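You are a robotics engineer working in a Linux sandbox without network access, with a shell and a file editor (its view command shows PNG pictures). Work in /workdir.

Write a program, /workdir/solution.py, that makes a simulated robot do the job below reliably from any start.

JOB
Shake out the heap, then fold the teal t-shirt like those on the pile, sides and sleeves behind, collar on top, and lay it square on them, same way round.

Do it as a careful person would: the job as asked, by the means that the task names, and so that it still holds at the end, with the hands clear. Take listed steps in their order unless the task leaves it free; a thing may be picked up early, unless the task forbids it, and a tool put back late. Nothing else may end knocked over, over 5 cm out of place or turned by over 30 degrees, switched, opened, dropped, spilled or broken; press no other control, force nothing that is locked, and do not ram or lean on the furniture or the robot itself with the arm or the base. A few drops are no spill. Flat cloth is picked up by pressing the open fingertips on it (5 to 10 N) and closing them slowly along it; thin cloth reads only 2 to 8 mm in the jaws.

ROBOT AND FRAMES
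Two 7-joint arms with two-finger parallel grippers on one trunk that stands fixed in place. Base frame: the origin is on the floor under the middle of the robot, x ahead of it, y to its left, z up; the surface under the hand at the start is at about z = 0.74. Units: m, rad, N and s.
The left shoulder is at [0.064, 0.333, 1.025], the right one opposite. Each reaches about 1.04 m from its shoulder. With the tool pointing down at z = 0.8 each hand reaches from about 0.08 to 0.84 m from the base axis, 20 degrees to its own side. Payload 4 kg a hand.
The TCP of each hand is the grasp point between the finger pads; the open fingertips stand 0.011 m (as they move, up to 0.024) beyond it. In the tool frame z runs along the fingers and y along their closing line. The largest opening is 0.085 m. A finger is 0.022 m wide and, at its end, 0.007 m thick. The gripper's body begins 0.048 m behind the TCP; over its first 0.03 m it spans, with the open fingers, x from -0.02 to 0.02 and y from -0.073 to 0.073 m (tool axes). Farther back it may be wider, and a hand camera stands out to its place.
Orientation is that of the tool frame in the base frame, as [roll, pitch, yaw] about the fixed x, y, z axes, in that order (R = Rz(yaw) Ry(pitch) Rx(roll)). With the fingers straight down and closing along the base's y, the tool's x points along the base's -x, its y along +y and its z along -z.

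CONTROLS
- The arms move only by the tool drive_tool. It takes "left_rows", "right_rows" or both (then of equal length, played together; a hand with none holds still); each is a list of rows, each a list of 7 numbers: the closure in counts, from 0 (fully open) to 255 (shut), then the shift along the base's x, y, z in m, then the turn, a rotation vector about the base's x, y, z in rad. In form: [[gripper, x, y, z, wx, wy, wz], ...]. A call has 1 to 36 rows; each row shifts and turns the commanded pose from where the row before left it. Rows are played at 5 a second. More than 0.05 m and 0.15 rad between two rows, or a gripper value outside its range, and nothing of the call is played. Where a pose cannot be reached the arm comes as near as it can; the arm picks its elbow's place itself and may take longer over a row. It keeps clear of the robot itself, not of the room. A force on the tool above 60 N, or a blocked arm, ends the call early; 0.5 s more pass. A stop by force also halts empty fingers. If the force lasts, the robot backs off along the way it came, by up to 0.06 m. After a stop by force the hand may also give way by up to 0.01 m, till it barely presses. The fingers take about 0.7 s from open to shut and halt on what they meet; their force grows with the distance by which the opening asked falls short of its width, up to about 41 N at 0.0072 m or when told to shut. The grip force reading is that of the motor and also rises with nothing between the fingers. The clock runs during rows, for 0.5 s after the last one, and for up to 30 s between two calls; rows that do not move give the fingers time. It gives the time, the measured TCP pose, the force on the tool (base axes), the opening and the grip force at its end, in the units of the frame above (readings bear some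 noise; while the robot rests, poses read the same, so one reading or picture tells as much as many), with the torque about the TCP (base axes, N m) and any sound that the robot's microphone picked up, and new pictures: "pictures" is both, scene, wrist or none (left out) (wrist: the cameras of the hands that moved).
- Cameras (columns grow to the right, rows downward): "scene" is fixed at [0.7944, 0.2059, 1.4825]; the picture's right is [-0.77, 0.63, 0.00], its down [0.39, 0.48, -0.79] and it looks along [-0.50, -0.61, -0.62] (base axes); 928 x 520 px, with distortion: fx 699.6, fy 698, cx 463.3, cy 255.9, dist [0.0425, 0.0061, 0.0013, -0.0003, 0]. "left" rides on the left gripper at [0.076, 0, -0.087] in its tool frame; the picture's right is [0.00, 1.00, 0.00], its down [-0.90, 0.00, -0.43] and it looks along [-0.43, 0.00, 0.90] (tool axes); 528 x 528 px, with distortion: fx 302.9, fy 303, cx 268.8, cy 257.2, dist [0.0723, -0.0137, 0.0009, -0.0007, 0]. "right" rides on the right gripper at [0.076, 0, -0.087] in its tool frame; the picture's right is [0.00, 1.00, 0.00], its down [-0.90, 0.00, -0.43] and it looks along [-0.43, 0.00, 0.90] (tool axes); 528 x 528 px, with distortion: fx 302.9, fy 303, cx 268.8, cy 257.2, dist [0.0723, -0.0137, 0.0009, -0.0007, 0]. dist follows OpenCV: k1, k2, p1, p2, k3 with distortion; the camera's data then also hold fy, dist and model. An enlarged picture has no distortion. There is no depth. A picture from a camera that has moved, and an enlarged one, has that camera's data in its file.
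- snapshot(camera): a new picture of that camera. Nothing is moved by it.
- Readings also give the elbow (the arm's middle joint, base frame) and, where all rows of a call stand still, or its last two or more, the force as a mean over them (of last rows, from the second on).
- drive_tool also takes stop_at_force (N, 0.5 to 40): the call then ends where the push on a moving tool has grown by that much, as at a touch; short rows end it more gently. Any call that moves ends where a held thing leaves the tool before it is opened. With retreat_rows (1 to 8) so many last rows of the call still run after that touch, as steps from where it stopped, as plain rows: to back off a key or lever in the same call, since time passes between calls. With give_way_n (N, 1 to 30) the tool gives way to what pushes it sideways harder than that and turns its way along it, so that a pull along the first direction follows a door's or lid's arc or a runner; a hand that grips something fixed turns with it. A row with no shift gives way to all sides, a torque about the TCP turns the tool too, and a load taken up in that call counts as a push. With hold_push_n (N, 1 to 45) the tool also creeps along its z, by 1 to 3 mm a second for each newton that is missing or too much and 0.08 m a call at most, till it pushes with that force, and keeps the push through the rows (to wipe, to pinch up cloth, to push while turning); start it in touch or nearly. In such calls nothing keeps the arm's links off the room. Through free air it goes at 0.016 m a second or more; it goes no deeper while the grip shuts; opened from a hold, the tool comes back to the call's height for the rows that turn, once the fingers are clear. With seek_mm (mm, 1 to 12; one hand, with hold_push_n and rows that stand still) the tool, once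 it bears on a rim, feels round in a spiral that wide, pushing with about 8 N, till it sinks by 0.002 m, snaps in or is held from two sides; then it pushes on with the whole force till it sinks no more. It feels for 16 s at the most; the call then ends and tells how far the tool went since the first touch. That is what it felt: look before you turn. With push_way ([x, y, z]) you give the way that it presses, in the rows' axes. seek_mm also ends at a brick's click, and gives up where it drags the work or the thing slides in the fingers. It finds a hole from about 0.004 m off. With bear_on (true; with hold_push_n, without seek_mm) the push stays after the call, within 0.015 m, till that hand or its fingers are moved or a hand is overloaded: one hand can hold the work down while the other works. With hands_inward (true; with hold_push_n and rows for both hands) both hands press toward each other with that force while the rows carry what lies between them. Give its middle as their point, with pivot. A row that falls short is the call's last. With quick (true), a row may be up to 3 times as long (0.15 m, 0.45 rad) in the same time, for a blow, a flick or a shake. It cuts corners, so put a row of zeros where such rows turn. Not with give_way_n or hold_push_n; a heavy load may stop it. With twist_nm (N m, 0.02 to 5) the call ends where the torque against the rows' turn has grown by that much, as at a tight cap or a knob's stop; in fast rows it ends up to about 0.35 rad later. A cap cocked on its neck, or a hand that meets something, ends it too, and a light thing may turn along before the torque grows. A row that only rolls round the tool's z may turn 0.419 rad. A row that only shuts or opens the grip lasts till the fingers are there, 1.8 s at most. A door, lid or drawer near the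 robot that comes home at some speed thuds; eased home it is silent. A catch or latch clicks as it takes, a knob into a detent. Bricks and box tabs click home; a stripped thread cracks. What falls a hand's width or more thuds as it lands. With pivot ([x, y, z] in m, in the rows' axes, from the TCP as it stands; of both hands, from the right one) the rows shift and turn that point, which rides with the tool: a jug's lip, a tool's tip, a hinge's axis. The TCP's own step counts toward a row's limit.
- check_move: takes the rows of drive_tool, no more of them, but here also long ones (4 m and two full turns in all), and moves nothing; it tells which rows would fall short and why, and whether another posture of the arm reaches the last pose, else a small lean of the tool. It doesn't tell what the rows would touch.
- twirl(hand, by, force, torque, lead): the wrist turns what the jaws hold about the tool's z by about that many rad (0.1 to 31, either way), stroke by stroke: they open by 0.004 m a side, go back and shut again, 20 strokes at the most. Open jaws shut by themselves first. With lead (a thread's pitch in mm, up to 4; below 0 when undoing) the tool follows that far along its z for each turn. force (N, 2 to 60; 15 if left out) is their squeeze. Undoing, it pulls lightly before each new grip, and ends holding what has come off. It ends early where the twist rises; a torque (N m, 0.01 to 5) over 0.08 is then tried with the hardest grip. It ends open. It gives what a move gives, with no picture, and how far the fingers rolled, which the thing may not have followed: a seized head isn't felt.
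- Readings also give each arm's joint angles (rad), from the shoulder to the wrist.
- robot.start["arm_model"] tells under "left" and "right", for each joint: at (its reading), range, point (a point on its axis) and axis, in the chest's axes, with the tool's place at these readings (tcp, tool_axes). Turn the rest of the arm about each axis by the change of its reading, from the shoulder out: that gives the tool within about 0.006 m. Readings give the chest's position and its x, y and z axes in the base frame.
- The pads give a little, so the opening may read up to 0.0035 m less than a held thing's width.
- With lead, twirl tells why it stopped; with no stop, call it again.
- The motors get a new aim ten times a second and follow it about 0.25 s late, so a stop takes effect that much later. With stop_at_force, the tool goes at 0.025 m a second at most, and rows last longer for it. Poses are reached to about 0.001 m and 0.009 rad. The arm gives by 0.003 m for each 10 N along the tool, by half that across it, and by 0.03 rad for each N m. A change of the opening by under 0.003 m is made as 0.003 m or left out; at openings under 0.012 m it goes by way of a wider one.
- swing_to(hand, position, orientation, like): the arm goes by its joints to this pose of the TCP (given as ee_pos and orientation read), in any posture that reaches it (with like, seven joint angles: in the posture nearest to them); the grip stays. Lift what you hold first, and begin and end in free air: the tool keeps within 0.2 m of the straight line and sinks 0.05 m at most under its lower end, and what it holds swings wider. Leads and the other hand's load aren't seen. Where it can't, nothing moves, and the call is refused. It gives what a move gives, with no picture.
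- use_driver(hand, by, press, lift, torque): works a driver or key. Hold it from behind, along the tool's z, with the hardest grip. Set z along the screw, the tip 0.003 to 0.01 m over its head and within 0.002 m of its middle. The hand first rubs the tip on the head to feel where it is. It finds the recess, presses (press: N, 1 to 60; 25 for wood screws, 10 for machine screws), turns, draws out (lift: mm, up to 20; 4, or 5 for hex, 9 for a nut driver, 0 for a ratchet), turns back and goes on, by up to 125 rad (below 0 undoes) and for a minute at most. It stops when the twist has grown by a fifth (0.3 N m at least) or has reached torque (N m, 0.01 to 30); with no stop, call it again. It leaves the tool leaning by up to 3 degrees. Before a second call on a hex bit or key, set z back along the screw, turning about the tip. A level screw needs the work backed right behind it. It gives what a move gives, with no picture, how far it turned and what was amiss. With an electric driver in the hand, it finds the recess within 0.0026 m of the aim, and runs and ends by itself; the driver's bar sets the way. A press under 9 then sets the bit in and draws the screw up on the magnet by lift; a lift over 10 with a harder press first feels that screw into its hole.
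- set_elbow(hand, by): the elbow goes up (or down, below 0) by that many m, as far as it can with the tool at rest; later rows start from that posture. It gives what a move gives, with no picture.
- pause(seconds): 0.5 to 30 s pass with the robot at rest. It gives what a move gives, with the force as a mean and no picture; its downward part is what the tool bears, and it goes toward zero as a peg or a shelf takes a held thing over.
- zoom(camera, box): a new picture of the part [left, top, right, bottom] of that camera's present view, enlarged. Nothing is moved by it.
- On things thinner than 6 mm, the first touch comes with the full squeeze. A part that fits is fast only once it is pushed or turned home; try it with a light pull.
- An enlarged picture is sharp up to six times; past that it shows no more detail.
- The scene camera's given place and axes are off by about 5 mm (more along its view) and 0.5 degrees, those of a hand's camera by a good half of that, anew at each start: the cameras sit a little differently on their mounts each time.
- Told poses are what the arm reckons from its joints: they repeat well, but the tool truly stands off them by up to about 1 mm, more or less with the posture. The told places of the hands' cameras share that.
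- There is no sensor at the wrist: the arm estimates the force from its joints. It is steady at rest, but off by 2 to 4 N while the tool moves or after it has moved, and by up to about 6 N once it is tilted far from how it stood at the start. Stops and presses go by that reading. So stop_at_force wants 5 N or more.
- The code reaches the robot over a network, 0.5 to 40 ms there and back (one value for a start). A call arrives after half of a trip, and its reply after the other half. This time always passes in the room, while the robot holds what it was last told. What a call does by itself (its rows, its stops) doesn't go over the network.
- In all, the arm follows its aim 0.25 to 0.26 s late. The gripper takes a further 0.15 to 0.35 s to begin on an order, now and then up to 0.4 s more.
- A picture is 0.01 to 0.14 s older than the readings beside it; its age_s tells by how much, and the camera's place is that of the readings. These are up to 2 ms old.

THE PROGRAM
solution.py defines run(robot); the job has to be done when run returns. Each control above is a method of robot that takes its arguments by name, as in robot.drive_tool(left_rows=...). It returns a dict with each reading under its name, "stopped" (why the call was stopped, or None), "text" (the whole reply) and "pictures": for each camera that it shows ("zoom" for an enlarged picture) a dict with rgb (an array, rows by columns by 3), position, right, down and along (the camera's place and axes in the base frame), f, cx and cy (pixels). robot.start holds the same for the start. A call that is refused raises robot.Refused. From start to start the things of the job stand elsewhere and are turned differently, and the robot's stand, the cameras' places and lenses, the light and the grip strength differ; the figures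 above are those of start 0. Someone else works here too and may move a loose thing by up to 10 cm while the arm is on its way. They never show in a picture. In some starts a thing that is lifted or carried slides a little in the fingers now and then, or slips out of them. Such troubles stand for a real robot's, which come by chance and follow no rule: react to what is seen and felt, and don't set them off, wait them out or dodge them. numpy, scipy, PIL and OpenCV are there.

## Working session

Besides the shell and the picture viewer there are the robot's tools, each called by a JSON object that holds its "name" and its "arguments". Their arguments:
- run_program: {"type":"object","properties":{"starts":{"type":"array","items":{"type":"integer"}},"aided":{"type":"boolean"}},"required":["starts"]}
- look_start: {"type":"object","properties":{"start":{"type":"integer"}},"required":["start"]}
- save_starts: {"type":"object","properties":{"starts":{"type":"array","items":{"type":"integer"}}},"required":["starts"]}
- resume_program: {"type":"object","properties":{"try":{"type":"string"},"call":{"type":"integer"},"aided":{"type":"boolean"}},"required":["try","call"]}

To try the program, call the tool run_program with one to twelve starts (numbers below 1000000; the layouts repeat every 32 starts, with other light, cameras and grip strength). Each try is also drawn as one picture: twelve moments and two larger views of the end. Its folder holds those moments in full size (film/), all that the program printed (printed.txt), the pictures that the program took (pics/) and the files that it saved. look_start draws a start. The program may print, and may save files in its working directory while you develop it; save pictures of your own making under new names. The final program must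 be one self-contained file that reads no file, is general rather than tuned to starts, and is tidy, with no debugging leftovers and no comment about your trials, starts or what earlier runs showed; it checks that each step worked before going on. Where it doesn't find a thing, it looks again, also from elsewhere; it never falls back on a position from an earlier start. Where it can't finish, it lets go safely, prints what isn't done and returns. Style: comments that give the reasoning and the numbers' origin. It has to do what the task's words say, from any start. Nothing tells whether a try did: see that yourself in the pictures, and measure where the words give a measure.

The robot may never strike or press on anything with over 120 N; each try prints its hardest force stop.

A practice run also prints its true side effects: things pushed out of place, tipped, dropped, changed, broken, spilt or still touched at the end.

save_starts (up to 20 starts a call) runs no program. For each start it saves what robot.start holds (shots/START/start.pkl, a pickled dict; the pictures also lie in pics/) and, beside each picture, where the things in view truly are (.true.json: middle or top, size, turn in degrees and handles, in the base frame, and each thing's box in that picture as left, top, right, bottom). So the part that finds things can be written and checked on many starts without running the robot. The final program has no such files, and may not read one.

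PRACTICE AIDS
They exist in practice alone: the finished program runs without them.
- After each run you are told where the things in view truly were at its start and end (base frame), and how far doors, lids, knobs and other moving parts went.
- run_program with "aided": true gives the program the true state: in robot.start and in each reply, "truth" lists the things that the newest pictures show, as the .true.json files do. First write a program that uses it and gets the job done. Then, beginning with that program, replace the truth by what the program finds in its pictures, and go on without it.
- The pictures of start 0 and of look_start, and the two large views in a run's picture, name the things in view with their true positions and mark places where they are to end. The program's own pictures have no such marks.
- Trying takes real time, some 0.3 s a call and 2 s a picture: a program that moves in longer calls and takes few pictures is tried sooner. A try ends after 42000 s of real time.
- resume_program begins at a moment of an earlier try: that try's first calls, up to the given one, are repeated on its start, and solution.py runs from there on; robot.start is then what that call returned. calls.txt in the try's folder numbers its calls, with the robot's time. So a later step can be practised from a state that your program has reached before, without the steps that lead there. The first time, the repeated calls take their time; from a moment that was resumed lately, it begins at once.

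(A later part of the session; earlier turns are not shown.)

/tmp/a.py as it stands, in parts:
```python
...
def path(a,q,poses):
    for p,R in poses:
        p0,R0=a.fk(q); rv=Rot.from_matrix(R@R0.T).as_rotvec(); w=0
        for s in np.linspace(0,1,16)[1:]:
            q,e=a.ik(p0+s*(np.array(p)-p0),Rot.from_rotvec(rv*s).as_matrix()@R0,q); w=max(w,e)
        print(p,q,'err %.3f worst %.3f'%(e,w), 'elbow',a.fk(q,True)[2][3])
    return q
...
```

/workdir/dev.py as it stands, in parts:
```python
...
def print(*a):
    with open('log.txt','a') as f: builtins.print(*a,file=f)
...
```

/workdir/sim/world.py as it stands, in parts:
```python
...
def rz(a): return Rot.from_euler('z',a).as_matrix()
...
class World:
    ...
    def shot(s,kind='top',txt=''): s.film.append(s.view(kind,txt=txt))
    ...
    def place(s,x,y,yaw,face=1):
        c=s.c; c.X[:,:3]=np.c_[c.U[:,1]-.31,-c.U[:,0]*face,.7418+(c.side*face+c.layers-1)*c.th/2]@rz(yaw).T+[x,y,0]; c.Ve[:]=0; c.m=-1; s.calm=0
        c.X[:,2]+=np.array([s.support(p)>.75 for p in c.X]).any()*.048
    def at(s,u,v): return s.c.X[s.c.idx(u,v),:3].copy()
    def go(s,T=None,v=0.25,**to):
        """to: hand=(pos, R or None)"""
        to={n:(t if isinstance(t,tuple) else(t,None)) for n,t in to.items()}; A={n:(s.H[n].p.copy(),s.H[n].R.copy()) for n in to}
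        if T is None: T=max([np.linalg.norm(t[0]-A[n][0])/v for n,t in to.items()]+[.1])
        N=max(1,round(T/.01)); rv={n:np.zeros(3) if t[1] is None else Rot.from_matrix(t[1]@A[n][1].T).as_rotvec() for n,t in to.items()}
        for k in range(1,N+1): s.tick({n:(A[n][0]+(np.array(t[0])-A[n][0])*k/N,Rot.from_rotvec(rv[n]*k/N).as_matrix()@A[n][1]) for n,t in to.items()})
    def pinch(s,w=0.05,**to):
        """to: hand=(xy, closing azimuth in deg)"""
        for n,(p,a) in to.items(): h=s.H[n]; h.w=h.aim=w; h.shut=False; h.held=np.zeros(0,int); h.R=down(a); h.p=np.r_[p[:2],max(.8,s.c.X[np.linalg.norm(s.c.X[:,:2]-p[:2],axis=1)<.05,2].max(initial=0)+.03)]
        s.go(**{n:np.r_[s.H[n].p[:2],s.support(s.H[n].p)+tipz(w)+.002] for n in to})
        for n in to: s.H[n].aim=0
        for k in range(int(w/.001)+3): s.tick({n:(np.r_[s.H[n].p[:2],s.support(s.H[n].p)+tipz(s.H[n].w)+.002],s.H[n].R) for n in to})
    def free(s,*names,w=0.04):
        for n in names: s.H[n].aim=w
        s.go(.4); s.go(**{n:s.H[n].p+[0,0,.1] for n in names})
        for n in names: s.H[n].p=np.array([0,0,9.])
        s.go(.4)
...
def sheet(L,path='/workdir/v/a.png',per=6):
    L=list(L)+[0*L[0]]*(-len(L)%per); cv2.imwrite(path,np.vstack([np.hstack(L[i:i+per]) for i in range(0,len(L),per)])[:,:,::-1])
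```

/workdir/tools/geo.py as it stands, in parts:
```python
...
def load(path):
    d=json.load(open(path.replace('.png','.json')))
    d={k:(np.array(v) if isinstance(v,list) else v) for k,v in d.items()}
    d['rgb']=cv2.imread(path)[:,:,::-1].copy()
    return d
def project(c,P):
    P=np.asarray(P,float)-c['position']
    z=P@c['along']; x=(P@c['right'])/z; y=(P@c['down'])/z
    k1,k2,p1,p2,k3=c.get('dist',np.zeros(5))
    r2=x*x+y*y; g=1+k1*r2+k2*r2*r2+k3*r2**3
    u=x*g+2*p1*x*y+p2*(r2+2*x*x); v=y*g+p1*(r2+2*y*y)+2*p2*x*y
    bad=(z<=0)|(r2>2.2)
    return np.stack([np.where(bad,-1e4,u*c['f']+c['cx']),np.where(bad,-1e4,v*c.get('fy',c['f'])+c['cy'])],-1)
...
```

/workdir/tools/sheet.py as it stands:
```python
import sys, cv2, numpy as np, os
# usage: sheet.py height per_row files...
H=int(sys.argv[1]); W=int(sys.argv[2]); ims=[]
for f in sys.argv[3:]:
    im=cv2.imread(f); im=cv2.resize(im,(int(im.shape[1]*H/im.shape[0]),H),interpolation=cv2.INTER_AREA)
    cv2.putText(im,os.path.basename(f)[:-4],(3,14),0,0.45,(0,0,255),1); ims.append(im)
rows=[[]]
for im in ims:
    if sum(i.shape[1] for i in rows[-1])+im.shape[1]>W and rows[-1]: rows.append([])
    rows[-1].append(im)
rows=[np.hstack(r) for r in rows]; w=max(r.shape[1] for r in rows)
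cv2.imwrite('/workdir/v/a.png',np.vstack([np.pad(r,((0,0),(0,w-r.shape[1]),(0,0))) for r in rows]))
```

View /workdir/v/a.png

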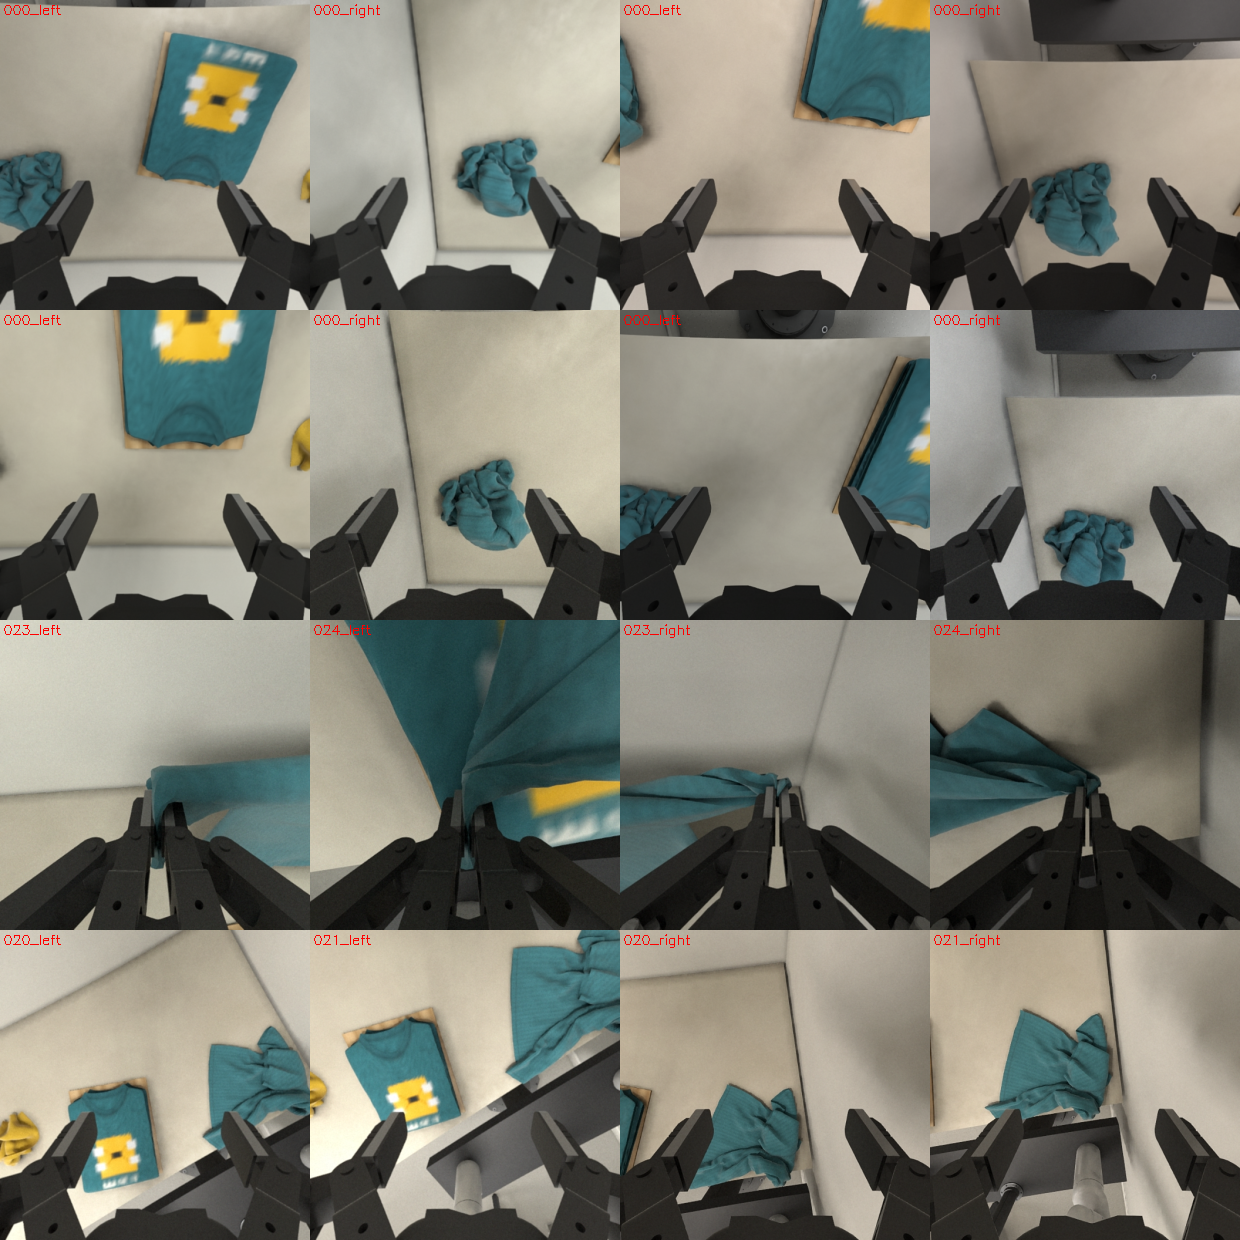

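```bash
cd /workdir/sim; cat > t9.py <<'E'
from world import *
from multiprocessing import Pool
A=np.array
def job(a):
    c,layers,uu,lift=a; w=World(wall=-.55,pile=(.43,.9,0),c=c,layers=layers,h=.0115 if layers==1 else .013); w.c.lo[1]=-9
    w.place(.53,-.2,-np.pi/2,1); w.go(.3); P=[w.at(s*uu,.25) for s in(-1,1)]; P.sort(key=lambda p:p[0])
    w.pinch(.05,left=(P[1],70),right=(P[0],90)); m=(P[0]+P[1])/2; R0={n:h.R for n,h in w.H.items()}
    def to(x,y,z,ang,**k):
        d=rz(np.radians(ang))@[uu,0,0]; w.go(left=(A([x,y,z])+d,rz(np.radians(ang))@R0['left']),right=(A([x,y,z])-d,rz(np.radians(ang))@R0['right']),**k)
    to(m[0],m[1],1.0,0); to(m[0]+.05,m[1],1.17,20); to(.76,-.2,1.17,90); 
    if lift:
        for z in(1.27,1.17): to(.76,-.2,z,90,T=.25)
    w.go(.8); w.shot('side',str(a)); w.shot('back')
    to(.76,-.2,1.12,90); to(.66,-.2,1.0,90); w.shot('side'); to(.42,-.2,.80,90); to(.40,-.2,.775,90)
    w.free('left','right'); w.go(.5); w.shot(); w.shot('side'); w.shot('back')
    return w.film
if __name__=='__main__':
    with Pool(2) as p: R=p.map(job,[(.016,1,.2,0),(.022,1,.2,0),(.028,1,.2,0),(.022,2,.2,0),(.022,1,.21,1),(.022,2,.21,1)],1)
    sheet([cv2.resize(i,(220,220),interpolation=cv2.INTER_AREA) for i in sum(R,[])])
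E
rm -f ../v/a.png; time python t9.py
```

```text
real	0m48.417s
user	1m18.487s
sys	0m0.192s
```

View /workdir/v/a.png

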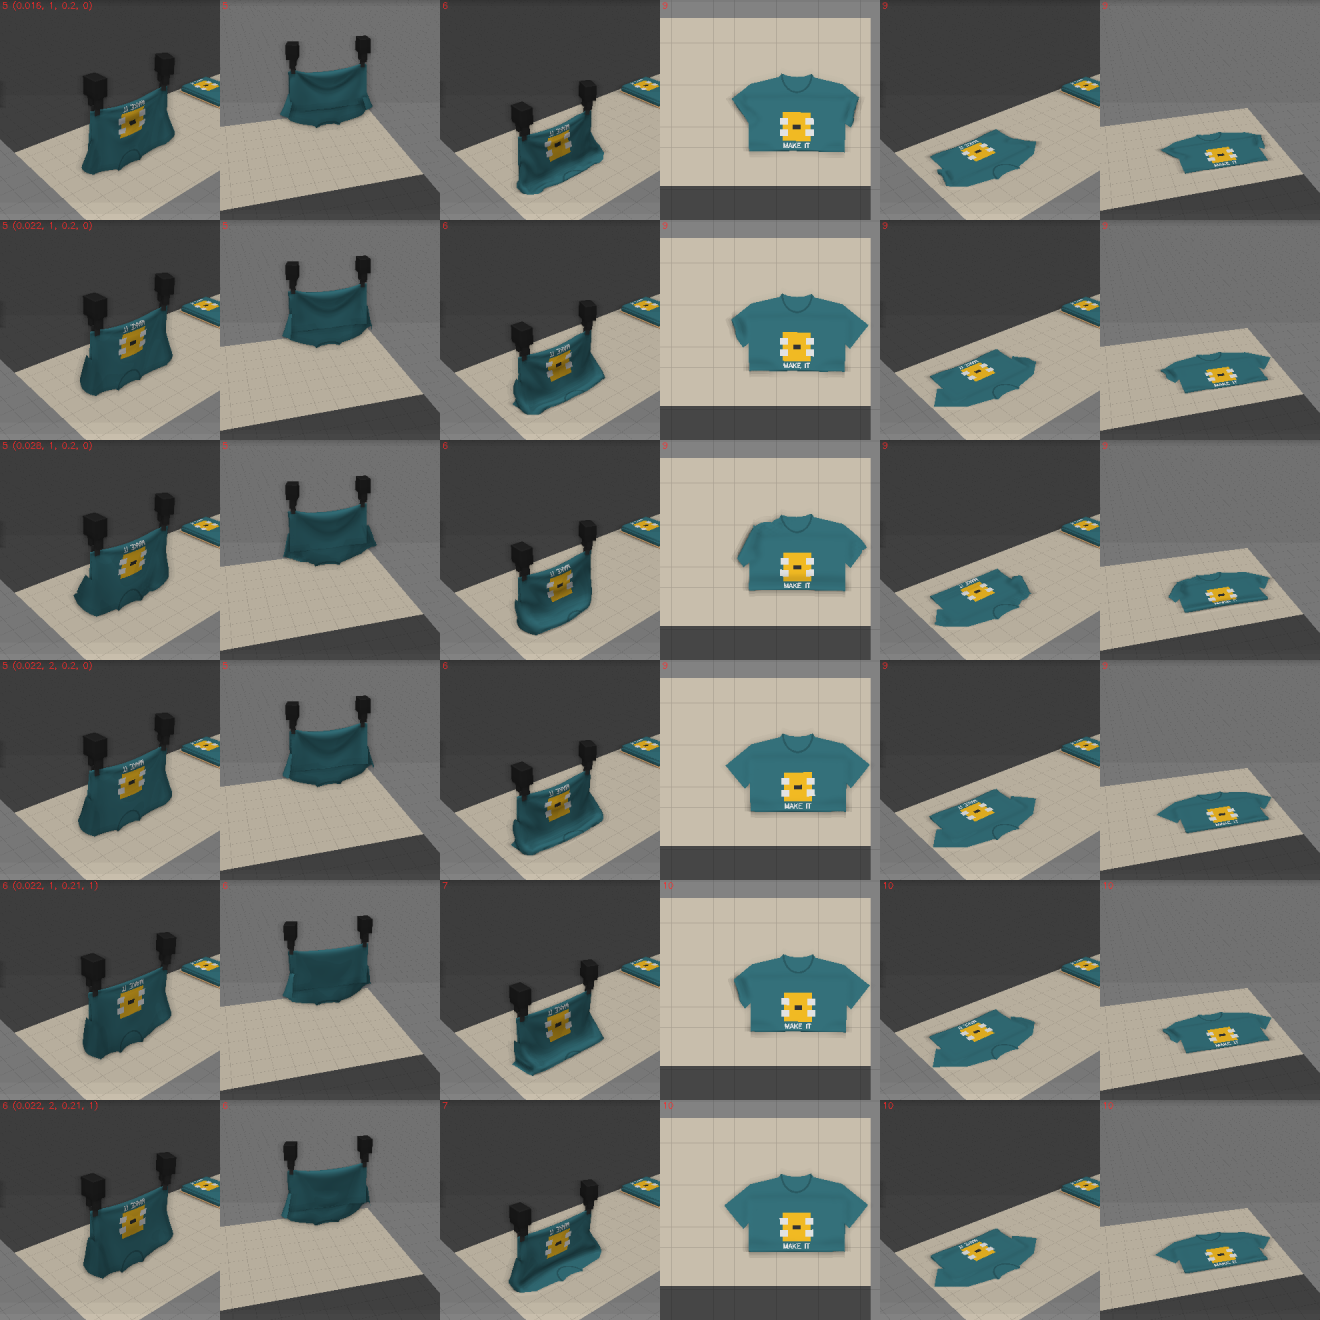

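```bash
cd /workdir; python - <<'E'
import pickle,numpy as np
for run,rng in(('007_start20',range(8,27)),('007_start4',range(8,14)),('008_start11',range(3,6))):
    L=pickle.load(open(f'runs/{run}/log.pkl','rb')); print(run)
    for i in rng:
        n,k,r=L[i]; rows=k.get('right_rows'); 
        print(i+1,len(rows),{a:b for a,b in k.items() if 'rows' not in a and a!='pictures'},'g',rows[-1][0],'t',r['time'],r['right_ee_pos'],np.round(r['right_orientation'],2),'w',r['right_width'],'F',r['right_contact_force'],(r['stopped'] or '')[:50])
L=pickle.load(open(f'runs/007_start20/log.pkl','rb')); print(L[11][2]['text'])
E
rm -f v/a.png; python tools/sheet.py 300 1250 runs/007_start20/pics/0{09,11,12,13,14,18,19,20,25,26,27,29}_right.png
```

```text
007_start20
9 3 {} g 0.0 t 28.8 [0.567, -0.2367, 0.7733] [ 3.14 -0.01  0.18] w 0.0851 F [-0.1, 0.8, 1.4] 
10 1 {'stop_at_force': 6} g 0.0 t 30.1 [0.5681, -0.2368, 0.7686] [ 3.13 -0.01  0.18] w 0.086 F [-0.9, -1.0, 3.7] stopped in row 1 (right hand): the force on the to
11 1 {'hold_push_n': 7} g 255 t 33.1 [0.5677, -0.2374, 0.7785] [ 3.13 -0.01  0.18] w 0.0095 F [-1.0, -1.8, 6.3] 
12 3 {} g 255.0 t 34.3 [0.6267, -0.3014, 0.8264] [-3.13  0.01  0.05] w 0.0092 F [-0.5, -0.1, -1.1] 
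13 2 {} g 255.0 t 35.2 [0.6715, -0.3455, 0.7808] [-3.14 -0.01 -0.03] w 0.0092 F [-4.3, 3.6, 13.3] 
14 12 {} g 0.0 t 39.0 [0.5483, -0.2382, 1.191] [ 3.14 -0.34  0.19] w 0.0851 F [-0.9, -0.4, -0.8] 
15 8 {} g 0.0 t 41.9 [0.6618, -0.3003, 0.8728] [-3.14 -0.    0.05] w 0.0851 F [-0.5, 0.5, -2.3] 
16 3 {} g 0.0 t 43.1 [0.6631, -0.2999, 0.7724] [-3.14 -0.    0.05] w 0.0851 F [-2.3, 1.0, 0.2] 
17 1 {'stop_at_force': 6} g 0.0 t 44.4 [0.664, -0.3003, 0.7672] [ 3.13 -0.    0.04] w 0.0857 F [-1.8, 1.1, 1.7] stopped in row 1 (right hand): the force on the to
18 1 {'hold_push_n': 7} g 255 t 47.4 [0.6651, -0.3005, 0.7764] [ 3.14 -0.01  0.05] w 0.0144 F [-0.8, 0.3, 9.3] 
19 3 {} g 255.0 t 49.3 [0.6905, -0.3849, 0.8236] [-3.14  0.01 -0.08] w 0.0131 F [-1.3, 0.8, -1.1] 
20 2 {} g 255.0 t 50.3 [0.7146, -0.4266, 0.7831] [ 3.12 -0.02 -0.17] w 0.0131 F [-9.7, 19.6, 15.7] 
21 13 {} g 0.0 t 53.5 [0.5467, -0.3161, 1.1878] [-3.13 -0.33  0.05] w 0.0851 F [-0.5, 1.3, -2.3] 
22 7 {} g 0.0 t 55.4 [0.6156, -0.3986, 0.8932] [-3.14  0.   -0.12] w 0.0851 F [0.4, 1.3, -2.8] 
23 3 {} g 0.0 t 56.6 [0.6157, -0.3976, 0.793] [ 3.14  0.   -0.12] w 0.0851 F [0.5, 0.5, -1.1] 
24 1 {'stop_at_force': 6} g 0.0 t 59.0 [0.6164, -0.398, 0.7586] [-3.14 -0.   -0.12] w 0.0851 F [-0.1, 0.3, 2.0] stopped in row 1 (right hand): the force on the to
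25 1 {'hold_push_n': 7} g 255 t 62.1 [0.6177, -0.399, 0.771] [ 3.14 -0.01 -0.12] w 0.0085 F [0.3, -0.2, 7.7] 
26 3 {} g 255.0 t 63.3 [0.6949, -0.4262, 0.8457] [ 3.14  0.   -0.16] w 0.0079 F [-4.4, 7.3, -4.0] 
27 2 {} g 255.0 t 64.4 [0.7595, -0.4305, 0.8081] [ 3.08 -0.05 -0.18] w 0.0085 F [-17.5, 38.4, 15.1] 
007_start4
9 3 {} g 0.0 t 30.5 [0.4573, -0.3839, 0.7723] [ 3.14 -0.   -0.14] w 0.0852 F [-1.8, 1.8, 5.1] 
10 1 {'stop_at_force': 6} g 0.0 t 31.7 [0.4578, -0.3838, 0.7663] [-3.14 -0.   -0.14] w 0.0857 F [-1.2, 1.9, 4.8] stopped in row 1 (right hand): the force on the to
11 1 {'hold_push_n': 7} g 255 t 34.6 [0.4589, -0.384, 0.7798] [-3.14 -0.01 -0.14] w 0.0145 F [0.8, 2.0, 8.2] 
12 3 {} g 255.0 t 35.8 [0.5425, -0.3993, 0.8269] [ 3.14  0.01 -0.14] w 0.0136 F [0.4, 1.7, 0.1] 
13 2 {} g 255.0 t 36.7 [0.6084, -0.4082, 0.7797] [-3.14 -0.   -0.14] w 0.0136 F [-3.9, 2.0, 14.0] 
14 11 {} g 0.0 t 40.2 [0.5476, -0.3855, 1.1918] [ 3.14 -0.34 -0.12] w 0.0852 F [-1.1, 0.6, 1.9] 
008_start11
4 7 {} g 0.0 t 12.0 [0.6767, -0.3091, 0.8409] [-3.14 -0.01  0.04] w 0.0852 F [0.4, 3.2, 0.5] 
5 20 {} g 255.0 t 19.6 [0.6001, -0.1999, 1.6986] [-3.04 -1.56  0.14] w 0.0072 F [-0.7, 3.1, -5.0] Traceback (most recent call last):
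  File "<stdin>", line 6, in <module>
TypeError: object of type 'NoneType' has no len()
```

View /workdir/v/a.png

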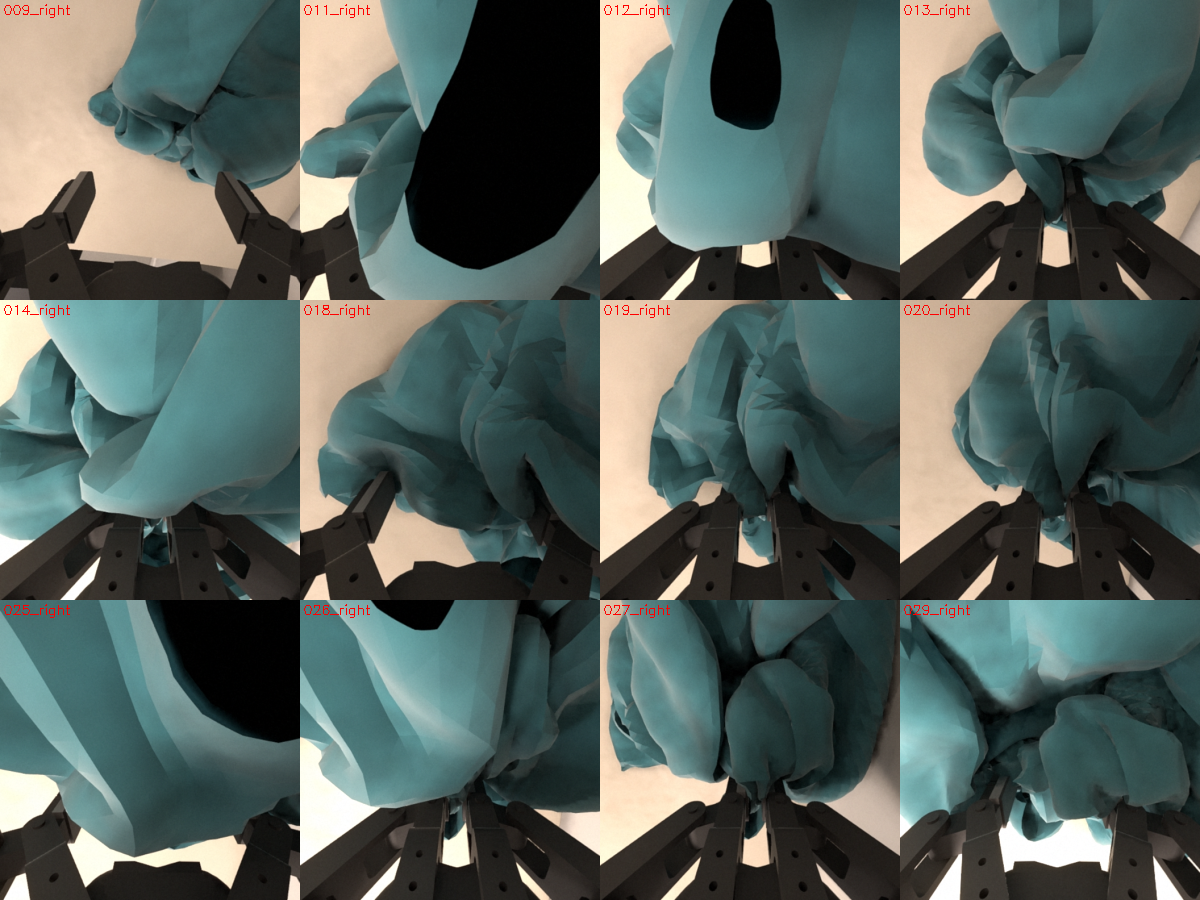

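```bash
cd /workdir
python - <<'E'
import json,sys,numpy as np,cv2,pickle
sys.path[:0]=['tools','sim']; from geo import *; from fake import WALL,NEAR
for n in range(32):
    st=pickle.load(open(f'shots/{n}/start.pkl','rb'))
    T=[t for c in('left','right','scene') for t in json.load(open(f'shots/{n}/pics/000_{c}.true.json'))['things']]
    f=[t for t in T if t['name'].startswith('folded') and t['centre'][2]>.77]; h=[t for t in T if t['name']=='teal t-shirt'][0]['centre']
    s=f"{n:2} W{WALL[n]:.2f} X0{NEAR[n]:.2f} pile {np.round(f[0]['centre'][:2],3) if f else None} {(f[0]['yaw']+90+90)%180-90 if f else 0:5.1f} heap {h[0]:.2f} {h[1]-WALL[n]:.2f} L{np.round(st['left_ee_pos'],2)} R{np.round(st['right_ee_pos'],2)} {st['right_ee_pos'][1]-WALL[n]:.2f}"
    for c in('left','right'):
        im=cv2.GaussianBlur(st['pictures'][c]['rgb'].astype(np.float32),(0,0),1); r,g,b=im.transpose(2,0,1); q=r/((g+b)/2+1e-3); m=cv2.erode(((q<.85)&((g+b)/2-r>8)).astype(np.uint8),np.ones((5,5)))>0
        o=(cv2.dilate(m.astype(np.uint8),np.ones((21,21)))==0)&(g>60); y=(b<.5*g)&(r>g)&(r>70)
        s+=f" | {np.percentile(q[m],[50,99]).round(2) if m.any() else ''} {np.percentile(q[o],.1):.2f} y{np.median((b/(g+1))[y]) if y.any() else 0:.2f}"
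    print(s)
print(f[0] if f else '')
E
```

```text
 0 W-0.63 X00.22 pile [0.44  0.113] -11.0 heap 0.63 0.25 L[ 0.38 -0.02  1.12] R[ 0.41 -0.48  1.13] 0.15 | [0.5  0.73] 0.99 y0.25 | [0.57 0.73] 0.99 y0.00
 1 W-0.68 X00.19 pile [0.444 0.057]   1.0 heap 0.61 0.18 L[ 0.54 -0.01  1.09] R[ 0.37 -0.55  1.07] 0.13 | [0.49 0.62] 0.99 y0.30 | [0.59 0.75] 1.03 y0.00
 2 W-0.55 X00.24 pile [0.487 0.161]  11.0 heap 0.63 0.19 L[ 0.46 -0.06  1.13] R[ 0.3  -0.35  1.09] 0.20 | [0.57 0.77] 1.06 y0.27 | [0.6 0.8] 1.04 y0.00
 3 W-0.55 X00.19 pile [0.422 0.207]  -1.0 heap 0.61 0.23 L[ 0.45 -0.08  1.05] R[ 0.28 -0.36  1.06] 0.19 | [0.54 0.7 ] 0.97 y0.33 | [0.53 0.7 ] 0.93 y0.00
 4 W-0.56 X00.20 pile [0.411 0.213]  -7.0 heap 0.53 0.16 L[ 0.54 -0.    1.09] R[ 0.28 -0.36  1.04] 0.19 | [0.53 0.69] 1.05 y0.25 | [0.6  0.75] 1.04 y0.00
 5 W-0.56 X00.22 pile [0.473 0.203]   1.0 heap 0.64 0.11 L[ 0.45 -0.08  1.09] R[ 0.41 -0.45  1.13] 0.10 | [0.54 0.75] 1.01 y0.26 | [0.6  0.77] 1.02 y0.00
 6 W-0.56 X00.21 pile [0.465 0.175]  -8.0 heap 0.60 0.24 L[ 0.45 -0.07  1.12] R[ 0.43 -0.45  1.06] 0.11 | [0.52 0.74] 0.98 y0.27 | [0.55 0.73] 0.98 y0.00
 7 W-0.52 X00.24 pile [0.476 0.23 ]  -1.0 heap 0.62 0.20 L[ 0.38 -0.02  1.05] R[ 0.28 -0.37  1.03] 0.15 | [0.53 0.74] 0.95 y0.30 | [0.6  0.76] 1.05 y0.00
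 8 W-0.62 X00.20 pile [0.415 0.089]   4.0 heap 0.60 0.21 L[ 0.45 -0.08  1.11] R[ 0.34 -0.47  1.07] 0.15 | [0.49 0.69] 0.98 y0.26 | [0.56 0.74] 0.98 y0.00
 9 W-0.48 X00.20 pile None   0.0 heap 0.58 0.21 L[ 0.37 -0.04  1.02] R[ 0.29 -0.36  1.08] 0.12 | [0.55 0.7 ] 0.98 y0.00 | [0.57 0.75] 0.99 y0.00
10 W-0.48 X00.29 pile None   0.0 heap 0.69 0.21 L[ 0.45 -0.07  1.07] R[ 0.38 -0.39  1.12] 0.09 | [0.56 0.72] 1.04 y0.38 | [0.6  0.76] 1.03 y0.00
11 W-0.56 X00.19 pile [0.423 0.196]   6.0 heap 0.64 0.25 L[ 0.38 -0.02  1.09] R[ 0.31 -0.34  1.04] 0.22 | [0.53 0.76] 1.00 y0.24 | [0.58 0.72] 1.01 y0.00
12 W-0.60 X00.24 pile [0.475 0.158]  -5.0 heap 0.66 0.25 L[ 0.37 -0.05  1.09] R[ 0.27 -0.37  1.06] 0.23 | [0.51 0.74] 0.95 y0.27 | [0.57 0.71] 0.99 y0.00
13 W-0.48 X00.23 pile None   0.0 heap 0.63 0.20 L[ 0.46 -0.06  1.13] R[ 0.25 -0.38  1.06] 0.10 | [0.56 0.76] 1.05 y0.29 | [0.57 0.73] 1.01 y0.00
14 W-0.64 X00.21 pile [0.435 0.095]  -7.0 heap 0.61 0.21 L[ 0.38 -0.01  1.04] R[ 0.43 -0.46  1.1 ] 0.18 | [0.5  0.76] 0.99 y0.26 | [0.55 0.71] 0.98 y0.00
15 W-0.57 X00.20 pile [0.427 0.169]  -7.0 heap 0.64 0.15 L[ 0.37 -0.04  1.04] R[ 0.45 -0.47  1.05] 0.11 | [0.54 0.77] 1.01 y0.25 | [0.49 0.65] 0.88 y0.00
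16 W-0.54 X00.24 pile [0.495 0.184]  -7.0 heap 0.65 0.26 L[ 0.54 -0.01  1.09] R[ 0.28 -0.36  1.11] 0.17 | [0.5 0.7] 0.97 y0.26 | [0.55 0.74] 0.98 y0.00
17 W-0.52 X00.22 pile None   0.0 heap 0.59 0.19 L[ 0.45 -0.09  1.09] R[ 0.3  -0.35  1.04] 0.17 | [0.57 0.75] 1.03 y0.00 | [0.59 0.75] 1.03 y0.00
18 W-0.57 X00.19 pile [0.434 0.135]  13.0 heap 0.54 0.22 L[ 0.38 -0.02  1.03] R[ 0.41 -0.45  1.1 ] 0.12 | [0.53 0.76] 1.00 y0.23 | [0.58 0.74] 1.03 y0.00
19 W-0.49 X00.22 pile [0.445 0.224]  -6.0 heap 0.56 0.23 L[ 0.37 -0.05  1.09] R[ 0.31 -0.34  1.03] 0.16 | [0.56 0.76] 1.03 y0.30 | [0.54 0.71] 0.95 y0.00
20 W-0.50 X00.27 pile [0.52 0.2 ]  -8.0 heap 0.62 0.21 L[0.38 0.01 1.05] R[ 0.41 -0.41  1.07] 0.09 | [0.6  0.76] 1.05 y0.34 | [0.67 0.82] 1.11 y0.00
21 W-0.58 X00.19 pile [0.421 0.127]  -2.0 heap 0.53 0.19 L[ 0.45 -0.08  1.09] R[ 0.35 -0.47  1.1 ] 0.11 | [0.53 0.73] 1.00 y0.29 | [0.61 0.78] 1.05 y0.00
22 W-0.64 X00.20 pile [0.423 0.071]  -2.0 heap 0.60 0.23 L[ 0.54 -0.    1.07] R[ 0.26 -0.38  1.04] 0.26 | [0.49 0.64] 1.00 y0.25 | [0.55 0.72] 0.95 y0.00
23 W-0.51 X00.20 pile None   0.0 heap 0.58 0.17 L[ 0.54 -0.03  1.1 ] R[ 0.29 -0.35  1.04] 0.16 | [0.59 0.78] 1.02 y0.30 | [0.59 0.76] 1.02 y0.00
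24 W-0.48 X00.25 pile [0.491 0.279] -18.0 heap 0.58 0.19 L[ 0.37 -0.04  1.02] R[ 0.27 -0.37  1.1 ] 0.11 | [0.58 0.72] 1.01 y0.41 | [0.61 0.81] 1.06 y0.00
25 W-0.49 X00.20 pile None   0.0 heap 0.53 0.18 L[ 0.45 -0.09  1.05] R[ 0.31 -0.34  1.05] 0.15 | [0.53 0.7 ] 0.97 y0.00 | [0.55 0.72] 0.95 y0.00
26 W-0.52 X00.25 pile [0.488 0.192]  -8.0 heap 0.65 0.16 L[ 0.37 -0.02  1.1 ] R[ 0.27 -0.37  1.08] 0.14 | [0.52 0.74] 0.98 y0.28 | [0.57 0.71] 0.97 y0.00
27 W-0.49 X00.20 pile [0.407 0.275]   1.0 heap 0.63 0.20 L[ 0.37 -0.04  1.06] R[ 0.31 -0.34  1.06] 0.15 | [0.51 0.69] 0.96 y0.33 | [0.56 0.72] 0.97 y0.00
28 W-0.48 X00.22 pile [0.475 0.291]  -9.0 heap 0.66 0.11 L[ 0.37 -0.05  1.04] R[ 0.28 -0.37  1.05] 0.11 | [0.52 0.66] 0.98 y0.36 | [0.54 0.74] 0.94 y0.00
29 W-0.47 X00.27 pile [0.495 0.226]   1.0 heap 0.64 0.20 L[ 0.54 -0.08  1.02] R[ 0.38 -0.39  1.11] 0.09 | [0.61 0.81] 1.11 y0.00 | [0.58 0.77] 1.04 y0.00
30 W-0.47 X00.20 pile [0.422 0.263]  10.0 heap 0.59 0.21 L[ 0.38 -0.03  1.03] R[ 0.3  -0.35  1.1 ] 0.12 | [0.55 0.76] 1.00 y0.30 | [0.58 0.76] 1.00 y0.00
31 W-0.47 X00.20 pile [0.435 0.303]  -6.0 heap 0.57 0.20 L[ 0.38 -0.01  1.03] R[ 0.32 -0.33  1.07] 0.14 | [0.53 0.68] 0.96 y0.35 | [0.58 0.75] 0.98 y0.00
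{'name': 'folded teal t-shirt', 'centre': [0.435, 0.303, 0.775], 'size': [0.286, 0.372, 0.02], 'yaw': -96.0, 'tilt': 0, 'foot_top_z': [0.766, 0.785], 'box': [392, 32, 545, 356]}
```

```bash
cd /workdir; python - <<'E'
import json,sys,numpy as np,cv2,pickle
sys.path[:0]=['tools','sim']; from geo import *
ims=[]
for n,c in((0,'left'),(8,'left'),(14,'left'),(18,'left')):
    st=pickle.load(open(f'shots/{n}/start.pkl','rb')); T=json.load(open(f'shots/{n}/pics/000_{c}.true.json'))['things']
    f=[t for t in T if t['name'].startswith('folded')]; print([(t['name'],t['centre'],t.get('yaw'),t.get('size')) for t in T if 'folded' in t['name'] or 'board' in t['name']]); f=max(f,key=lambda t:t['centre'][2]); a=np.radians(f['yaw']+90); a=(a+np.pi/2)%np.pi-np.pi/2
    v,u=np.meshgrid(np.arange(.22,-.22,-.001),np.arange(.17,-.17,-.001),indexing='ij'); P=np.stack([f['centre'][0]+v*np.cos(a)-u*np.sin(a),f['centre'][1]+v*np.sin(a)+u*np.cos(a),0*u+.783],-1)
    uv=project(st['pictures'][c],P).astype(np.float32); im=cv2.remap(st['pictures'][c]['rgb'],uv[...,0],uv[...,1],1)
    r,g,b=im.astype(float).transpose(2,0,1); y=(b<.5*g)&(r>g)&(r>70)&(abs(u)<.1)&(abs(v)<.17); print(n,v[y].mean().round(4),u[y].mean().round(4),y.sum()*1e-6,v[y].min(),v[y].max())
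    cv2.rectangle(im,(170-143,220-186),(170+143,220+186),(255,0,0),1); ims.append(im)
cv2.imwrite('v/a.png',np.hstack(ims)[:,:,::-1])
print(st['arm_model']['left']['point'], st.keys())
E
```

```text
[('folded teal t-shirt', [0.44, 0.113, 0.775], -101.0, [0.286, 0.372, 0.02]), ('folded teal t-shirt', [0.454, 0.104, 0.755], -103.0, [0.286, 0.372, 0.02]), ('stock board', [0.448, 0.108, 0.743], -102.0, [0.3, 0.37, 0.006])]
0 -0.0695 -0.002 0.012915999999999999 -0.1340000000000003 -0.002000000000000196
[('folded teal t-shirt', [0.415, 0.089, 0.775], -86.0, [0.286, 0.372, 0.02]), ('folded teal t-shirt', [0.431, 0.086, 0.755], -89.0, [0.286, 0.372, 0.02]), ('stock board', [0.423, 0.085, 0.743], -87.0, [0.3, 0.37, 0.006])]
8 -0.0703 0.0015 0.012983 -0.13600000000000032 -0.003000000000000197
[('folded teal t-shirt', [0.435, 0.095, 0.775], -97.0, [0.286, 0.372, 0.02]), ('folded teal t-shirt', [0.45, 0.082, 0.755], -100.0, [0.286, 0.372, 0.02]), ('stock board', [0.442, 0.09, 0.743], -98.0, [0.3, 0.37, 0.006])]
14 -0.0725 -0.0025 0.01303 -0.13800000000000032 -0.005000000000000199
[('folded teal t-shirt', [0.434, 0.135, 0.775], -77.0, [0.286, 0.372, 0.02]), ('folded teal t-shirt', [0.45, 0.136, 0.755], -80.0, [0.286, 0.372, 0.02]), ('stock board', [0.443, 0.133, 0.743], -78.0, [0.3, 0.37, 0.006])]
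18 -0.0753 0.0046 0.013734999999999999 -0.14200000000000032 -0.0060000000000002
[[0.06, 0.33, -0.1284], [0.0642, 0.3333, 0.0], [0.1201, 0.2727, 0.1937], [0.1663, 0.2038, 0.3871], [0.3039, 0.0542, 0.3404], [0.376, -0.0197, 0.3168], [0.3759, -0.0197, 0.1493]] dict_keys(['stopped', 'text', 'time', 'left_ee_pos', 'left_orientation', 'left_contact_force', 'left_moment', 'left_width', 'left_gripper_force', 'left_joint angles', 'left_elbow', 'right_ee_pos', 'right_orientation', 'right_contact_force', 'right_moment', 'right_width', 'right_gripper_force', 'right_joint angles', 'right_elbow', 'chest position', 'chest axes', 'pictures', 'arm_model'])
```

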